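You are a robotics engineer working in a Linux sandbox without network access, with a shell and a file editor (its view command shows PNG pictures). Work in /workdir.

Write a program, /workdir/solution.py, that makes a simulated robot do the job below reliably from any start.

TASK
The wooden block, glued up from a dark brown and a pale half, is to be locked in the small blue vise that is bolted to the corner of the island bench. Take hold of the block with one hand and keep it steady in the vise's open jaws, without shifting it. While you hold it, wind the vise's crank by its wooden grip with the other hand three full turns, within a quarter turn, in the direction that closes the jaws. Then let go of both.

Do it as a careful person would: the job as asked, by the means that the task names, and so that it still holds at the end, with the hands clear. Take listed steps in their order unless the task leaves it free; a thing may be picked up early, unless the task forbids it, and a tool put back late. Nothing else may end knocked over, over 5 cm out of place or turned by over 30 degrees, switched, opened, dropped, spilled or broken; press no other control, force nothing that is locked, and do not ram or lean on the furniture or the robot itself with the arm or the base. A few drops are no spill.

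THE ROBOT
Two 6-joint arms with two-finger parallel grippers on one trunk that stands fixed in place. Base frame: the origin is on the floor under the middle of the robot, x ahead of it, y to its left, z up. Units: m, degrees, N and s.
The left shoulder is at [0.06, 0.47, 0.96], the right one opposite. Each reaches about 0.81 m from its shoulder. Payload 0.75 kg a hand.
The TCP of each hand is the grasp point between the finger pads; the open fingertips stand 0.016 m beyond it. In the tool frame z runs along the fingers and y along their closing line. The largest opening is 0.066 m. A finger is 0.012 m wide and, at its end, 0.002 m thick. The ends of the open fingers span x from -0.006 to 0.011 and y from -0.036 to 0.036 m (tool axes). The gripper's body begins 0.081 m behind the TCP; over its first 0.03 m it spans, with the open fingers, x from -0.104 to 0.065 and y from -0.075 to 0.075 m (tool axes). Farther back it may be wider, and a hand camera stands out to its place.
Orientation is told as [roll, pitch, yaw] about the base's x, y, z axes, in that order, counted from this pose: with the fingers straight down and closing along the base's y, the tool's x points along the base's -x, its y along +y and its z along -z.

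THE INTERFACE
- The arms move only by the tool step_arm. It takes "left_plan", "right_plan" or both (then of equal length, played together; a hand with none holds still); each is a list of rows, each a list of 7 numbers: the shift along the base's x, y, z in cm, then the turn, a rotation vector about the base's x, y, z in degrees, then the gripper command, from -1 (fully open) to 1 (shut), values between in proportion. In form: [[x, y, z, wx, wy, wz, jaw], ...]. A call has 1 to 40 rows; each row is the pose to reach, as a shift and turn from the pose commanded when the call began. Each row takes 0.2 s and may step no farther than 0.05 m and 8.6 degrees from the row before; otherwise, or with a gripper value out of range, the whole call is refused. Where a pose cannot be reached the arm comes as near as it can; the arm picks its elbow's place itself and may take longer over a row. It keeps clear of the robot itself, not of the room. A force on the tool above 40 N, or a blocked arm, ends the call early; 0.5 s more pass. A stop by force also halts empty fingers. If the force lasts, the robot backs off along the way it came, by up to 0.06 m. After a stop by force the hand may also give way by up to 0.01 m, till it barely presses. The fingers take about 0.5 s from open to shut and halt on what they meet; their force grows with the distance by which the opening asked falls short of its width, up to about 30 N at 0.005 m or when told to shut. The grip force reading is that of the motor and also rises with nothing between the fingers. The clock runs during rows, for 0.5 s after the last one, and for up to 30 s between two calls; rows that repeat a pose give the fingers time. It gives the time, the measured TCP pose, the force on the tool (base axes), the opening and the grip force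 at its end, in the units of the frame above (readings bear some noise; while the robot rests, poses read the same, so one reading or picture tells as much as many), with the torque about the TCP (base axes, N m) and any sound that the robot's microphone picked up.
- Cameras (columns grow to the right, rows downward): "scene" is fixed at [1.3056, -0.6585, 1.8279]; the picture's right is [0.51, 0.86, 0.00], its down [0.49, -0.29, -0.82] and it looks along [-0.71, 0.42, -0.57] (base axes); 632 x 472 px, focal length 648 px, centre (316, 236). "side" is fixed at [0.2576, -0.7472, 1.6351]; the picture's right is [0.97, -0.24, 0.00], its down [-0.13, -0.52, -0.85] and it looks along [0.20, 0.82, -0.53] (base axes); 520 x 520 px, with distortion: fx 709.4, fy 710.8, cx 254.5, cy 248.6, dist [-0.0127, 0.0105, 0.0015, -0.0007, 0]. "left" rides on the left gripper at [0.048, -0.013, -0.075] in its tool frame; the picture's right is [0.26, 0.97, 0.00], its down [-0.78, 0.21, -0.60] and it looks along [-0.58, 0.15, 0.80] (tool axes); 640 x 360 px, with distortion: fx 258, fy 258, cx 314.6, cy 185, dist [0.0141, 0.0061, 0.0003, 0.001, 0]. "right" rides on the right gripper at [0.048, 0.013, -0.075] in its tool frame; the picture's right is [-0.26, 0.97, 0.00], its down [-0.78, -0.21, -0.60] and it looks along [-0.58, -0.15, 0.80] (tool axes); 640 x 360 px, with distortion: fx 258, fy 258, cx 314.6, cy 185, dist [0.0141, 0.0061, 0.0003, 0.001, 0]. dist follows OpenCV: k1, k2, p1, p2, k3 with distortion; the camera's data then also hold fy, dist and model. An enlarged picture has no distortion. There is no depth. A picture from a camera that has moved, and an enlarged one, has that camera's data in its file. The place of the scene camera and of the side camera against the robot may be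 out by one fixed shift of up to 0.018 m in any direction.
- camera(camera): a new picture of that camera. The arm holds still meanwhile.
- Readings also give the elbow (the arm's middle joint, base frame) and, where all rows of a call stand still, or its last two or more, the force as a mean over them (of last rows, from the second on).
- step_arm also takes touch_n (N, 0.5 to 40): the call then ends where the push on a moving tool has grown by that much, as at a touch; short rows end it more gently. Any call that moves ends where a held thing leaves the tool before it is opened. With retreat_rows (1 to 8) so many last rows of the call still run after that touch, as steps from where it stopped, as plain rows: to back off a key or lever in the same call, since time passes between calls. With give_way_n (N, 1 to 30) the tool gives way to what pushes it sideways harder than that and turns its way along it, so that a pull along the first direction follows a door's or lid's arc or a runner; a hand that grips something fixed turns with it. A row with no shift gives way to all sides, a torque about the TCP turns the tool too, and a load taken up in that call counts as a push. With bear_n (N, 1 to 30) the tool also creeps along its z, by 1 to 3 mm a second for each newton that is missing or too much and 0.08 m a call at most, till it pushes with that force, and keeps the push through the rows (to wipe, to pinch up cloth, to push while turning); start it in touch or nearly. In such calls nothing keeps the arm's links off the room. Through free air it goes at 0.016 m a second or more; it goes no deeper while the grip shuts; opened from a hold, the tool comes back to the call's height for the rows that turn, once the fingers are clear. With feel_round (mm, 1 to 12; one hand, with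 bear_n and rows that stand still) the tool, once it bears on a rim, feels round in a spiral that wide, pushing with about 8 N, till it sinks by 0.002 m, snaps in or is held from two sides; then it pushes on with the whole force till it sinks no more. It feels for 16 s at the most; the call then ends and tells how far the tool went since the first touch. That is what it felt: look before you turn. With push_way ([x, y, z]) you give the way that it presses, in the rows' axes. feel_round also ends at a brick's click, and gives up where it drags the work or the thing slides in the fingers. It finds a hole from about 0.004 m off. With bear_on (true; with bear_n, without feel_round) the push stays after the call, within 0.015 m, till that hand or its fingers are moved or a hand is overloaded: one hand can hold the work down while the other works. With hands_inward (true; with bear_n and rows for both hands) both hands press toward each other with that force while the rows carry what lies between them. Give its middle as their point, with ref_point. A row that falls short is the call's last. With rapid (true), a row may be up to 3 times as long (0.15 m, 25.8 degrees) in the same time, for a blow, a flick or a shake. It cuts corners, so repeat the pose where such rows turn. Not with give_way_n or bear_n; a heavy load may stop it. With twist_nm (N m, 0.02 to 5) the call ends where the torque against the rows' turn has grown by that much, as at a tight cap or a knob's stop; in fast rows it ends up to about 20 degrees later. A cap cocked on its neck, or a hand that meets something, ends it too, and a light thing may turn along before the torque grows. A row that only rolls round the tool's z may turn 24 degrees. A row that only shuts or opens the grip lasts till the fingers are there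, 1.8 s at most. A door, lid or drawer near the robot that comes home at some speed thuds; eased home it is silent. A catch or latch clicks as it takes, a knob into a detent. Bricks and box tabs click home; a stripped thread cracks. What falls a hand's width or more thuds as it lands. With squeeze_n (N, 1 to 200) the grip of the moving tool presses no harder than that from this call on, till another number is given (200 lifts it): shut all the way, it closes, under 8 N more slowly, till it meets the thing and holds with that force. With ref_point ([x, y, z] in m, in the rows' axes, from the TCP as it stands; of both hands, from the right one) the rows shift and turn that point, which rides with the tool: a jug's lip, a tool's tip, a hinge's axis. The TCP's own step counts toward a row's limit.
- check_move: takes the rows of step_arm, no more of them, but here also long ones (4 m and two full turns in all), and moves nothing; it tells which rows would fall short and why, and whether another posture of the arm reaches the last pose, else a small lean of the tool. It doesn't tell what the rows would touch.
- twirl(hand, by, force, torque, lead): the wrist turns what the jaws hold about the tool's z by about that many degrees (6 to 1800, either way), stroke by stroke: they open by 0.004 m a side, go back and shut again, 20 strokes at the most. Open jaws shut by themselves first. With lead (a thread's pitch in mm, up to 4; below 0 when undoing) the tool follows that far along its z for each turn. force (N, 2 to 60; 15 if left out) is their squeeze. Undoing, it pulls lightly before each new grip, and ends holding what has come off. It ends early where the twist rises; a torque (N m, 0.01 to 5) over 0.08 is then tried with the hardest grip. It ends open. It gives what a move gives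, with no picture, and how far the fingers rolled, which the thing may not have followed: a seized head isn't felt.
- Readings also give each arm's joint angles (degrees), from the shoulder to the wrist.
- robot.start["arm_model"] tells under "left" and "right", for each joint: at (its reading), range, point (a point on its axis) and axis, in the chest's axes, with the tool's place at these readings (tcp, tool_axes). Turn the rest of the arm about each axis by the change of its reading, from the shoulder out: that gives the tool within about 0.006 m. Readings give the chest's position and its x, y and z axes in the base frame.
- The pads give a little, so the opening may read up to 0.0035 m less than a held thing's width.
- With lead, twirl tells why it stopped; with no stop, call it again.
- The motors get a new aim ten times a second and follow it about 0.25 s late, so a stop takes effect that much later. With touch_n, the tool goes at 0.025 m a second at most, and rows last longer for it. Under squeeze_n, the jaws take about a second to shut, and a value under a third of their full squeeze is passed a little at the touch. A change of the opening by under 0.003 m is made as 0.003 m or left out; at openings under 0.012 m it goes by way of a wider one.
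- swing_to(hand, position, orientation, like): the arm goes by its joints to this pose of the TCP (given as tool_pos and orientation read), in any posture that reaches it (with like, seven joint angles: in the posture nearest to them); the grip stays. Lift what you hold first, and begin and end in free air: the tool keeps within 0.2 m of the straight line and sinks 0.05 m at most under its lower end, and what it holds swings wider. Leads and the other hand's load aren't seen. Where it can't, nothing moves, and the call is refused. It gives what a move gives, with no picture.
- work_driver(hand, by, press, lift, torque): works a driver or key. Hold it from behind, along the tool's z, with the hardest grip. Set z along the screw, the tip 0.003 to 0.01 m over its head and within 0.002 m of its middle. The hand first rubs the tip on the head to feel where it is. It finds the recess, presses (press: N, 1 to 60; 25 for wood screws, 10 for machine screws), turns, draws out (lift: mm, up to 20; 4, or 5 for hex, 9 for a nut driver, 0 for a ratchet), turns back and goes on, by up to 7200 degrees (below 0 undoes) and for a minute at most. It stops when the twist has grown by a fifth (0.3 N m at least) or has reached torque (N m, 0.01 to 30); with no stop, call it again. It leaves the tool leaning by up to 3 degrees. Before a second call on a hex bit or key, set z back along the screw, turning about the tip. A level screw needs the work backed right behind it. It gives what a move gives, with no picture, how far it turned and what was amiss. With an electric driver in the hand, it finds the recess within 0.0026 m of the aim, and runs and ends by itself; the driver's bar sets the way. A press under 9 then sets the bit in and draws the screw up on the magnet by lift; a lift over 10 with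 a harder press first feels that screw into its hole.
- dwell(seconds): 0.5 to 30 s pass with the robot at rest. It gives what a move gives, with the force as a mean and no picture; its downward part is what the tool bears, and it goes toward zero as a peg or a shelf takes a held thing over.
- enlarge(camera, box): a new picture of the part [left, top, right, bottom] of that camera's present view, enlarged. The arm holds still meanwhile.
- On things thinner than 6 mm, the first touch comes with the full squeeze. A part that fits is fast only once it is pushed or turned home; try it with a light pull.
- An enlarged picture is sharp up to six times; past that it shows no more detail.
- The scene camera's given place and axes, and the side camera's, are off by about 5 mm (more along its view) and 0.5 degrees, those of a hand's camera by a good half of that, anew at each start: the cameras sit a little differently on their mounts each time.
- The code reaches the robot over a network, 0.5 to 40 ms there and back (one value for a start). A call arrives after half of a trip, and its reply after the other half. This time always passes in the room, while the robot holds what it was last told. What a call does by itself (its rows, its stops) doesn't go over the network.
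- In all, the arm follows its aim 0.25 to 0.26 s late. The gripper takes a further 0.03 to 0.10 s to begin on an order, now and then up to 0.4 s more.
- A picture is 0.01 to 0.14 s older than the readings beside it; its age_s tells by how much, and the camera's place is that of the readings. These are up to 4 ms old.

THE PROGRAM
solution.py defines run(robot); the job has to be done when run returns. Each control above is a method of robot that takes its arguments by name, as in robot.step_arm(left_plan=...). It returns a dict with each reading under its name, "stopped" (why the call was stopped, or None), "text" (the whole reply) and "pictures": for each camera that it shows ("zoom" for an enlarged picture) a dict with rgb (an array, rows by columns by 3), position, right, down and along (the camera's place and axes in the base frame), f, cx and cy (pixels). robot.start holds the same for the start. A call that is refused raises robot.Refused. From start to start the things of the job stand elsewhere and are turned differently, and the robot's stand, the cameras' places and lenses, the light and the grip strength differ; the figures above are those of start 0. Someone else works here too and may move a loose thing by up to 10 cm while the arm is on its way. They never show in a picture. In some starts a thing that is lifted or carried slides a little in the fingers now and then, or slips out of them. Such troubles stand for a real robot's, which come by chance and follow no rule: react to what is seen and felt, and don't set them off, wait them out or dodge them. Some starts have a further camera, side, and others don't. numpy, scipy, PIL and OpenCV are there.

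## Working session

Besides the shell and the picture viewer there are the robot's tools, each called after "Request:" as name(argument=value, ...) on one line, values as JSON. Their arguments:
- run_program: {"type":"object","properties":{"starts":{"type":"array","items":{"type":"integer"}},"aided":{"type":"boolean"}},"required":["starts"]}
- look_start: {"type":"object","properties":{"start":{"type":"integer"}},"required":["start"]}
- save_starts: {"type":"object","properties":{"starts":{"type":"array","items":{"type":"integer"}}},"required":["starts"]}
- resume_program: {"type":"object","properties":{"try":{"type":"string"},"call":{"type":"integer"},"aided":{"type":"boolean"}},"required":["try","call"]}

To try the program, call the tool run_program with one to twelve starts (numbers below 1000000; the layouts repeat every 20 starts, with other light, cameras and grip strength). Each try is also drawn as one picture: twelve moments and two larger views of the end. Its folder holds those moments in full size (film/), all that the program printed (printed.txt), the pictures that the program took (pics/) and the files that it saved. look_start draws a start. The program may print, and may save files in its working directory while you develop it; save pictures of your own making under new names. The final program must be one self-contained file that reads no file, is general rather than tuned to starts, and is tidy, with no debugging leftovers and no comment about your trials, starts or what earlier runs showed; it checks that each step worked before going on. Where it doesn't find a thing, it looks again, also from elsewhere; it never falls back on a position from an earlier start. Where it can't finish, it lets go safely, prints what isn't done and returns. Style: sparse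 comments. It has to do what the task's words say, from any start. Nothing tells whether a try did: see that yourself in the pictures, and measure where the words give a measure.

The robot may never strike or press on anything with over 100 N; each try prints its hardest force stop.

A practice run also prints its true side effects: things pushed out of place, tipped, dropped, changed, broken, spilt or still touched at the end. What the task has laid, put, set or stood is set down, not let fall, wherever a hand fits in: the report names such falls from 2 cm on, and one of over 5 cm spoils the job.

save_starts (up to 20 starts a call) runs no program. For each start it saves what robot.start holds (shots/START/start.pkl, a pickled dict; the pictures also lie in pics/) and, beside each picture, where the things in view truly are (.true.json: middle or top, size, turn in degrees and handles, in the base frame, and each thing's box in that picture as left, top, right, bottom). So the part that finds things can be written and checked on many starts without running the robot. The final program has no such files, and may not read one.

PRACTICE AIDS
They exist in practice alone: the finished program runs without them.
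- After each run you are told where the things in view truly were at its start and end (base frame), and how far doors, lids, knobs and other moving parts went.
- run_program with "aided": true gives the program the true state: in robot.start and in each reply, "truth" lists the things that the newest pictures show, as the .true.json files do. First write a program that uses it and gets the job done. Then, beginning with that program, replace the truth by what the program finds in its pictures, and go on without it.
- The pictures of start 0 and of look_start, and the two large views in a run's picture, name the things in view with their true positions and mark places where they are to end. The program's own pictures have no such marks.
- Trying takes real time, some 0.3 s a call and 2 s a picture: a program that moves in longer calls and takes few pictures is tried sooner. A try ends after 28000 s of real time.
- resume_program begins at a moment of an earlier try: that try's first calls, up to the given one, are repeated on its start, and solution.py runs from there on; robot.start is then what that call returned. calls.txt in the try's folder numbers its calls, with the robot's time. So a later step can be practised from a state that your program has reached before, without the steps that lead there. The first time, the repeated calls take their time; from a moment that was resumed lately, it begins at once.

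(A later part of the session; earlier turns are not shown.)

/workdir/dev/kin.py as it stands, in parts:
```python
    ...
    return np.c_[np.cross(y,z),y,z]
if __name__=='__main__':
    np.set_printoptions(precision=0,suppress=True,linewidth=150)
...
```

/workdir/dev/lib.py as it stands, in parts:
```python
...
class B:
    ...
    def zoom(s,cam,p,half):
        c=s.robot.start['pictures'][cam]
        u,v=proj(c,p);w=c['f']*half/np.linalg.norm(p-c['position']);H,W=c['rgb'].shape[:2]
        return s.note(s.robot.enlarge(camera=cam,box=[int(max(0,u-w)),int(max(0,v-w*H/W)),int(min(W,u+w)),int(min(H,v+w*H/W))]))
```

Request:
run_program(starts=[1], aided=true)

```text
start 1: the program ran to its end; ended at 14 s after 12 calls; force stops 0; side effects: none; picture: runs/003_start1/film.png
truly, at the start (base frame, m): glued block middle [0.54, 0.141, 0.935], turned 0.0 degrees; vise crank middle [0.54, -0.025, 0.922], turned to 0.0 degrees (shut 0.0, open 1800.0); resin lamp plug middle [0.492, 0.64, 0.935], turned 90.0 degrees; pouring medium pump middle [0.515, 0.38, 1.025], slid to -0.0 (shut 0.0, open 0.013); resin lamp cord middle [0.549, 0.614, 0.863]
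truly, at the end (base frame, m): glued block middle [0.54, 0.141, 0.935], turned 0.0 degrees; vise crank middle [0.54, -0.025, 0.922], turned to 0.0 degrees (shut 0.0, open 1800.0); vise jaw middle [0.54, 0.066, 0.917], slid to 0.0 (shut -0.001, open 0.041); pouring medium pump middle [0.515, 0.38, 1.025], slid to -0.0 (shut 0.0, open 0.013); pouring medium jar middle [0.5, 0.38, 0.921], turned 90.0 degrees; badge press ram middle [0.84, 0.21, 0.946], slid to -0.0 (shut -0.001, open 0.036); badge press lever middle [0.802, 0.246, 1.143], turned to -0.0 degrees (shut 0.0, open 80.0); badge press die tray middle [0.857, 0.21, 0.876], slid to 0.0 (shut 0.0, open 0.085); badge blank middle [0.867, 0.334, 0.852], turned 89.0 degrees
truly, parts that move: vise crank turns from 0 (shut) to 1800 (open) degrees: 0 at the start, 0 to 0 on the way, 0 at the end; pouring medium pump slides from 0 (shut) to 13 (open) mm: -0 at the start, -0 to -0 on the way, -0 at the end; vise jaw slides from -1 (shut) to 41 (open) mm: 0 at the start, 0 to 0 on the way, 0 at the end; badge press lever turns from 0 (shut) to 80 (open) degrees: -0 at the start, -0 to -0 on the way, -0 at the end; badge press ram slides from -1 (shut) to 36 (open) mm: -0 at the start, -0 to -0 on the way, -0 at the end; badge press die tray slides from 0 (shut) to 85 (open) mm: 0 at the start, 0 to 0 on the way, 0 at the end
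_grasp_force: 0.1
left_joint angles: [48.3, 17.8, 0.0, 61.0, -26.4, 78.8, 48.4]
left_elbow: [0.1592, 0.359, 1.2271]
right_tool_pos: [0.3004, -0.47, 1.1583]
right_orientation: [0.1, 0.4, -0.2]
right_force: [-0.1, -0.5, -0.6]
right_moment: [-0.01, -0.22, -0.03]
right_finger_gap: 0.0659
right_grasp_force: 0.1
right_joint angles: [-0.1, -19.2, 0.0, 90.7, 0.1, 109.0, 0.1]
right_elbow: [0.0172, -0.47, 1.263]
left joints allow a turn about the tool's z of: [220.0, -120.0]
chest position: [0.0001, -0.0001, 0.9601]
chest axes: [[1.0, 0.0, 0.0], [0.0, 1.0, 0.0], [0.0, 0.0, 1.0]]
dict_keys(['stopped', 'text', 'time_s', 'left_tool_pos', 'left_orientation', 'left_force', 'left_moment', 'left_finger_gap', 'left_grasp_force', 'left_joint angles', 'left_elbow', 'right_tool_pos', 'right_orientation', 'right_force', 'right_moment', 'right_finger_gap', 'right_grasp_force', 'right_joint angles', 'right_elbow', "left joints allow a turn about the tool's z of", 'chest position', 'chest axes', 'truth', 'pictures']) dict_keys([])
taken dict_keys(['stopped', 'text', 'taken', 'truth', 'pictures'])
 left t 6.9 [0.4929, 0.138, 1.0349] [-0.4, -35.4, 0.3] F [1.6, -1.8, 5.4] gap 0.0659 0.1 q [46.2, 20.3, 0.0, 74.1, -28.0, 62.4, 54.4] 
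[0.4941 0.141  1.0305]
 left t 8.1 [0.5164, 0.1396, 0.9971] [-0.1, -35.3, 0.0] F [0.5, -1.4, 5.9] gap 0.0659 0.0 q [44.1, 24.5, 0.0, 74.8, -28.4, 57.2, 54.6] 
[0.5171 0.141  0.9978]
[[ 0.8192  0.      0.5736]
 [-0.5736  0.      0.8192]
 [ 0.     -1.      0.    ]]
 right t 12.1 [0.4562, -0.1811, 1.0065] [-89.5, -0.1, 144.7] F [3.6, 1.4, 7.1] gap 0.0659 0.0 q [24.2, 11.7, 0.0, 129.4, -37.3, -56.7, -67.6] 
time_s: 12.1
left_tool_pos: [0.5166, 0.1405, 0.9956]
left_orientation: [0.0, -35.1, 0.1]
left_force: [-1.8, 0.7, 3.0]
left_moment: [0.2, 0.11, 0.15]
left_finger_gap: 0.0659
left_grasp_force: 0.0
left_joint angles: [43.9, 24.6, 0.0, 74.9, -28.3, 57.2, 54.6]
left_elbow: [0.1891, 0.3458, 1.208]
right_tool_pos: [0.4562, -0.1811, 1.0065]
right_orientation: [-89.5, -0.1, 144.7]
right_force: [3.6, 1.4, 7.1]
right_moment: [-0.25, 0.29, -0.23]
right_finger_gap: 0.0659
right_grasp_force: 0.0
right_joint angles: [24.2, 11.7, 0.0, 129.4, -37.3, -56.7, -67.6]
right_elbow: [0.1689, -0.421, 1.2419]
chest position: [0.0001, -0.0001, 0.9601]
chest axes: [[1.0, 0.0, 0.0], [0.0, 1.0, 0.0], [0.0, 0.0, 1.0]]
 right t 13.6 [0.4969, -0.1142, 0.9528] [-89.4, -0.1, 145.2] F [-11.3, -9.3, 4.6] gap 0.0659 0.2 q [30.7, 28.5, 0.0, 114.6, -29.9, -56.3, -72.5] 
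[ 0.4998 -0.1143  0.958 ]
```

```bash
cd /workdir; cat > dev/mont.py <<'E'
import cv2,sys,glob,numpy as np
def mont(ims,cols,out,w=640):
    ims=[cv2.resize(m,(w,int(m.shape[0]*w/m.shape[1])),interpolation=cv2.INTER_AREA if m.shape[1]>w else cv2.INTER_CUBIC) for m in ims]
    rows=[]
    for i in range(0,len(ims),cols):
        r=ims[i:i+cols];H=max(m.shape[0] for m in r)
        o=np.zeros((H,w*cols,3),np.uint8)
        for j,m in enumerate(r): o[:m.shape[0],j*w:j*w+w]=m
        rows.append(o)
    cv2.imwrite(out,np.vstack(rows))
if __name__=='__main__':
    cols=int(sys.argv[1]);w=int(sys.argv[2]);ims=[]
    for f in sys.argv[3:]:
        m=cv2.imread(f);cv2.putText(m,f.split('/')[1][:14]+' '+f.split('/')[-1][:-4] if f.count('/')>1 else f,(3,14),0,0.5,(0,255,255),1);ims.append(m)
    mont(ims,cols,'/workdir/dev/m0.png',w)
E
ls runs/003_start1/pics; python3 dev/mont.py 3 640 runs/003_start1/pics/00[1-9]*.png runs/003_start1/pics/01*.png
```

```text
000_left.json
000_left.png
000_right.json
000_right.png
000_scene.json
000_scene.png
000_side.json
000_side.png
003_left.json
003_left.png
005_left.json
005_left.png
007_left.json
007_left.png
010_right.json
010_right.png
012_right.json
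012_right.png
013_zoom.json
013_zoom.png
014_zoom.json
014_zoom.png
```

View /workdir/dev/m0.png

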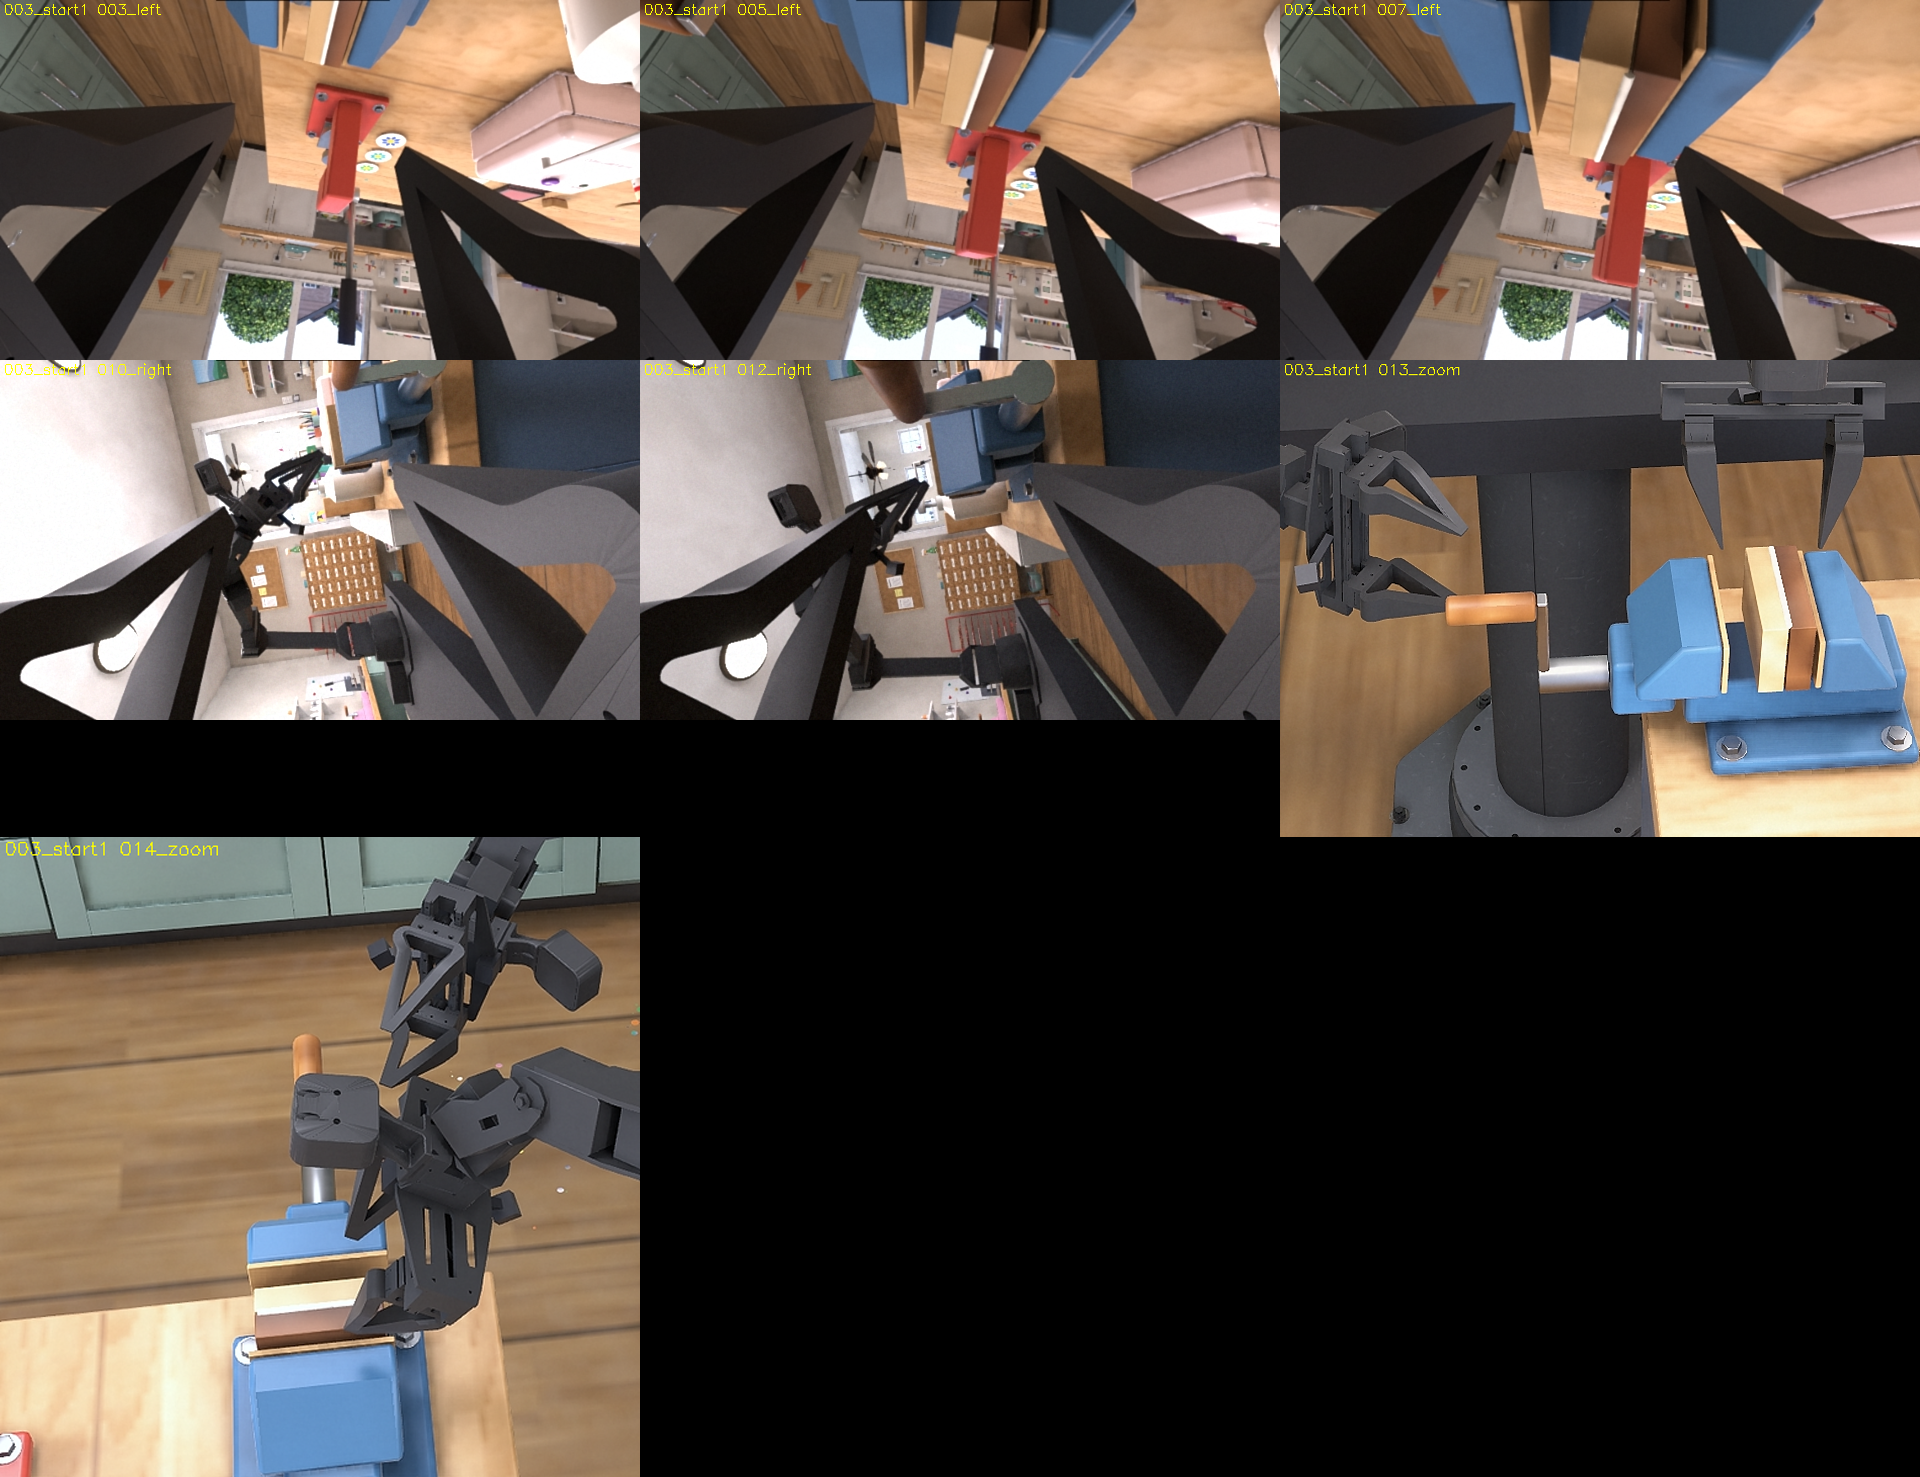

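```bash
cd /workdir; cat > dev/tri.py <<'E'
import json,numpy as np,cv2
from scipy.optimize import least_squares
from scipy.spatial.transform import Rotation as Rot
np.set_printoptions(precision=1,suppress=True)
def load(f):
    c=json.load(open(f+'.json'));c={k:(np.array(v) if isinstance(v,list) else v) for k,v in c.items()};c['rgb']=cv2.imread(f+'.png')[:,:,::-1];return c
if __name__=='__main__':
  c=load('runs/002_start1/pics/001_zoom')
  O=np.array([.54,0,.89])
  def pr(p,w):
    d=Rot.from_rotvec(w).apply(O+np.array(p)/1000-c['position'])
    return 1.5*np.array([c['cx']+c['f']*d@c['right']/(d@c['along']), c['cy']+c['f']*d@c['down']/(d@c['along'])])
  K=[((40,123,75),(708,362)),((-40,123,75),(676,198)),((40,159,75),(814,355)),((-40,159,75),(775,192)),((40,123,15),(700,485)),((40,159,15),(803,480))]
  r=least_squares(lambda w:np.concatenate([pr(p,w)-u for p,u in K]),[0,0,0.]);w=r.x;print(np.degrees(w),r.fun)
  for n,a,b in [('mliner in',(643,398),(610,212)),('mliner out',(632,398),(600,212)),('mjaw top',(626,393),(596,217)),('mjaw sl0',(550,395),(527,220)),('mjaw sl1',(458,478),(440,298)),('fliner in',(822,385),(780,203)),('fliner out',(833,383),(790,203)),('fjaw sl0',(905,377),(860,204)),('nut',(412,432),(404,350))]:
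    r=least_squares(lambda x:np.r_[pr(x,w)-a,pr(x*[-1,1,1],w)-b],[40,100,50.]);print(n,r.x,r.fun)
  for n,x,a in [('mliner bot',42,(638,486)),('mjaw bot',42,(462,498)),('mjaw bot',42,(620,490)),('fliner bot',42,(826,476)),('grip end',0,(80,322)),('grip in',0,(258,313)),('grip up',0,(170,288)),('grip dn',0,(170,348)),('arm top',6,(260,312)),('arm top',6,(280,312)),('shaft',0,(265,450)),('shaft',0,(403,443)),('shaft up',0,(340,413)),('shaft dn',0,(340,482)),('nut bot',20,(412,528)),('nut bot',20,(533,522)),('bed',36,(555,545)),('base',56,(610,650)),('bolt',45,(647,597))]:
    r=least_squares(lambda y:pr([x,*y],w)-a,[100,50.]);print(n,x,r.x)
  print(pr([0,-57,68],w))
E
python3 dev/tri.py
cat > dev/e2.py <<'E'
def run(robot):
    b=B(robot)
    piv=np.array(b.truth['vise crank']['pivot'])
    for cam in robot.start['pictures']:
        if cam in('scene','side'):
            b.zoom(cam,piv+[0,.07,.02],.2)
E
cat dev/lib.py dev/e2.py > solution.py
```

```text
[ 0.2 -0.4 -0.5] [-0.9 -0.6 -2.2 -3.1  2.1  0.5  0.9 -2.3 -1.2  3.1  1.2  2.2]
mliner in [ 44.4 101.6  64.3] [-0.4  0.1  0.4 -0.1]
mliner out [44.4 98.  64.6] [-0.3  0.   0.3 -0.1]
mjaw top [42.  96.3 64.5] [-0.3  0.   0.3 -0.1]
mjaw sl0 [41.6 71.5 65.1] [ 0.6 -0.1 -0.6  0.1]
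mjaw sl1 [42.3 41.1 29. ] [ 0. -0. -0.  0.]
fliner in [ 43.7 161.3  65.1] [ 0.9 -0.2 -1.   0.2]
fliner out [ 43.2 164.9  65.3] [ 0.6 -0.1 -0.7  0.2]
fjaw sl0 [ 41.6 189.4  64.6] [ 1.1 -0.3 -1.2  0.3]
nut [19.3 27.  27.5] [-0.5  0.   0.5 -0. ]
mliner bot 42 [101.9  19.9]
mjaw bot 42 [42.4 18.9]
mjaw bot 42 [95.8 18.5]
fliner bot 42 [165.8  19.7]
grip end 0 [-83.   68.2]
grip in 0 [-23.3  68. ]
grip up 0 [-52.2  81.7]
grip dn 0 [-53.7  53.9]
arm top 6 [-22.5  74.4]
arm top 6 [-15.9  73.9]
shaft 0 [-23.3   1.9]
shaft 0 [25.   1.6]
shaft up 0 [ 3.3 18.2]
shaft dn 0 [  2.5 -16.3]
nut bot 20 [ 26.7 -19.4]
nut bot 20 [ 69.1 -19.9]
bed 36 [ 75.  -13.9]
base 56 [ 92.6 -45.6]
bolt 45 [106.4 -32.6]
[157.8 318.4]
```

Request:
run_program(starts=[3,7,13,18,14,5], aided=true)

```text
start 3: the program ran to its end; ended at 0 s after 2 calls; force stops 0; side effects: none; picture: runs/004_start3/film.png
truly, at the start (base frame, m): glued block middle [0.54, 0.141, 0.935], turned 0.0 degrees; vise crank middle [0.54, -0.025, 0.922], turned to 0.0 degrees (shut 0.0, open 1800.0); pouring medium pump middle [0.515, 0.38, 1.025], slid to -0.0 (shut 0.0, open 0.013); pouring medium jar middle [0.5, 0.38, 0.921], turned 90.0 degrees; resin lamp cord middle [0.549, 0.614, 0.863]; vise jaw middle [0.54, 0.066, 0.917], slid to 0.0 (shut -0.001, open 0.041)
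truly, at the end (base frame, m): glued block middle [0.54, 0.141, 0.935], turned 0.0 degrees; vise crank middle [0.54, -0.025, 0.922], turned to 0.0 degrees (shut 0.0, open 1800.0); pouring medium pump middle [0.515, 0.38, 1.025], slid to -0.0 (shut 0.0, open 0.013); pouring medium jar middle [0.5, 0.38, 0.921], turned 90.0 degrees; resin lamp cord middle [0.549, 0.614, 0.863]; vise jaw middle [0.54, 0.066, 0.917], slid to 0.0 (shut -0.001, open 0.041)
truly, parts that move: vise crank turns from 0 (shut) to 1800 (open) degrees: 0 at the start, 0 to 0 on the way, 0 at the end; pouring medium pump slides from 0 (shut) to 13 (open) mm: -0 at the start, -0 to -0 on the way, -0 at the end; vise jaw slides from -1 (shut) to 41 (open) mm: 0 at the start, 0 to 0 on the way, 0 at the end

start 7: the program ran to its end; ended at 0 s after 2 calls; force stops 0; side effects: none; picture: runs/004_start7/film.png
truly, at the start (base frame, m): glued block middle [0.59, 0.141, 0.935], turned 0.0 degrees; vise crank middle [0.59, -0.025, 0.922], turned to 0.0 degrees (shut 0.0, open 1800.0); resin lamp plug middle [0.542, 0.64, 0.935], turned 90.0 degrees; paint mixer plug middle [0.542, 0.81, 0.935], turned 90.0 degrees; pouring medium pump middle [0.565, 0.38, 1.025], slid to -0.0 (shut 0.0, open 0.013)
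truly, at the end (base frame, m): glued block middle [0.59, 0.141, 0.935], turned 0.0 degrees; vise crank middle [0.59, -0.025, 0.922], turned to 0.0 degrees (shut 0.0, open 1800.0); resin lamp plug middle [0.542, 0.64, 0.935], turned 90.0 degrees; paint mixer plug middle [0.542, 0.81, 0.935], turned 90.0 degrees; pouring medium pump middle [0.565, 0.38, 1.025], slid to -0.0 (shut 0.0, open 0.013)
truly, parts that move: vise crank turns from 0 (shut) to 1800 (open) degrees: 0 at the start, 0 to 0 on the way, 0 at the end; pouring medium pump slides from 0 (shut) to 13 (open) mm: -0 at the start, -0 to -0 on the way, -0 at the end

start 13: the program ran to its end; ended at 0 s after 2 calls; force stops 0; side effects: none; picture: runs/004_start13/film.png
truly, at the start (base frame, m): glued block middle [0.54, 0.141, 0.935], turned 0.0 degrees; vise crank middle [0.54, -0.025, 0.922], turned to 0.0 degrees (shut 0.0, open 1800.0); vise jaw middle [0.54, 0.066, 0.917], slid to 0.0 (shut -0.001, open 0.041); pouring medium pump middle [0.515, 0.38, 1.025], slid to -0.0 (shut 0.0, open 0.013); pouring medium jar middle [0.5, 0.38, 0.921], turned 90.0 degrees
truly, at the end (base frame, m): glued block middle [0.54, 0.141, 0.935], turned 0.0 degrees; vise crank middle [0.54, -0.025, 0.922], turned to 0.0 degrees (shut 0.0, open 1800.0); vise jaw middle [0.54, 0.066, 0.917], slid to 0.0 (shut -0.001, open 0.041); pouring medium pump middle [0.515, 0.38, 1.025], slid to -0.0 (shut 0.0, open 0.013); pouring medium jar middle [0.5, 0.38, 0.921], turned 90.0 degrees
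truly, parts that move: vise crank turns from 0 (shut) to 1800 (open) degrees: 0 at the start, 0 to 0 on the way, 0 at the end; vise jaw slides from -1 (shut) to 41 (open) mm: 0 at the start, 0 to 0 on the way, 0 at the end; pouring medium pump slides from 0 (shut) to 13 (open) mm: -0 at the start, -0 to -0 on the way, -0 at the end

start 18: the program ran to its end; ended at 0 s after 2 calls; force stops 0; side effects: none; picture: runs/004_start18/film.png
truly, at the start (base frame, m): glued block middle [0.54, 0.141, 0.935], turned 0.0 degrees; vise crank middle [0.54, -0.025, 0.922], turned to 0.0 degrees (shut 0.0, open 1800.0); resin lamp plug middle [0.492, 0.64, 0.935], turned 90.0 degrees; paint mixer plug middle [0.492, 0.81, 0.935], turned 90.0 degrees; pouring medium pump middle [0.515, 0.38, 1.025], slid to -0.0 (shut 0.0, open 0.013); resin lamp cord middle [0.549, 0.614, 0.863]
truly, at the end (base frame, m): glued block middle [0.54, 0.141, 0.935], turned 0.0 degrees; vise crank middle [0.54, -0.025, 0.922], turned to 0.0 degrees (shut 0.0, open 1800.0); resin lamp plug middle [0.492, 0.64, 0.935], turned 90.0 degrees; paint mixer plug middle [0.492, 0.81, 0.935], turned 90.0 degrees; pouring medium pump middle [0.515, 0.38, 1.025], slid to -0.0 (shut 0.0, open 0.013); resin lamp cord middle [0.549, 0.614, 0.863]
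truly, parts that move: vise crank turns from 0 (shut) to 1800 (open) degrees: 0 at the start, 0 to 0 on the way, 0 at the end; pouring medium pump slides from 0 (shut) to 13 (open) mm: -0 at the start, -0 to -0 on the way, -0 at the end

start 14: the program ran to its end; ended at 0 s after 2 calls; force stops 0; side effects: none; picture: runs/004_start14/film.png
truly, at the start (base frame, m): glued block middle [0.54, 0.141, 0.935], turned 0.0 degrees; vise crank middle [0.54, -0.025, 0.922], turned to 0.0 degrees (shut 0.0, open 1800.0); vise jaw middle [0.54, 0.066, 0.917], slid to 0.0 (shut -0.001, open 0.041); pouring medium pump middle [0.515, 0.38, 1.025], slid to -0.0 (shut 0.0, open 0.013)
truly, at the end (base frame, m): glued block middle [0.54, 0.141, 0.935], turned 0.0 degrees; vise crank middle [0.54, -0.025, 0.922], turned to 0.0 degrees (shut 0.0, open 1800.0); vise jaw middle [0.54, 0.066, 0.917], slid to 0.0 (shut -0.001, open 0.041); pouring medium pump middle [0.515, 0.38, 1.025], slid to -0.0 (shut 0.0, open 0.013)
truly, parts that move: vise crank turns from 0 (shut) to 1800 (open) degrees: 0 at the start, 0 to 0 on the way, 0 at the end; vise jaw slides from -1 (shut) to 41 (open) mm: 0 at the start, 0 to 0 on the way, 0 at the end; pouring medium pump slides from 0 (shut) to 13 (open) mm: -0 at the start, -0 to -0 on the way, -0 at the end

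start 5: the program ran to its end; ended at 0 s after 2 calls; force stops 0; side effects: none; picture: runs/004_start5/film.png
truly, at the start (base frame, m): glued block middle [0.59, 0.141, 0.935], turned 0.0 degrees; vise crank middle [0.59, -0.025, 0.922], turned to 0.0 degrees (shut 0.0, open 1800.0); pouring medium pump middle [0.565, 0.38, 1.025], slid to -0.0 (shut 0.0, open 0.013); pouring medium jar middle [0.55, 0.38, 0.921], turned 90.0 degrees
truly, at the end (base frame, m): glued block middle [0.59, 0.141, 0.935], turned 0.0 degrees; vise crank middle [0.59, -0.025, 0.922], turned to 0.0 degrees (shut 0.0, open 1800.0); pouring medium pump middle [0.565, 0.38, 1.025], slid to -0.0 (shut 0.0, open 0.013); pouring medium jar middle [0.55, 0.38, 0.921], turned 90.0 degrees
truly, parts that move: vise crank turns from 0 (shut) to 1800 (open) degrees: 0 at the start, 0 to 0 on the way, 0 at the end; pouring medium pump slides from 0 (shut) to 13 (open) mm: -0 at the start, -0 to -0 on the way, -0 at the end
```

```bash
cd /workdir; python3 dev/mont.py 3 640 runs/004_start{3,7,13,18}/pics/*zoom.png runs/004_start14/pics/002_zoom.png
```

```text
(no output)
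```

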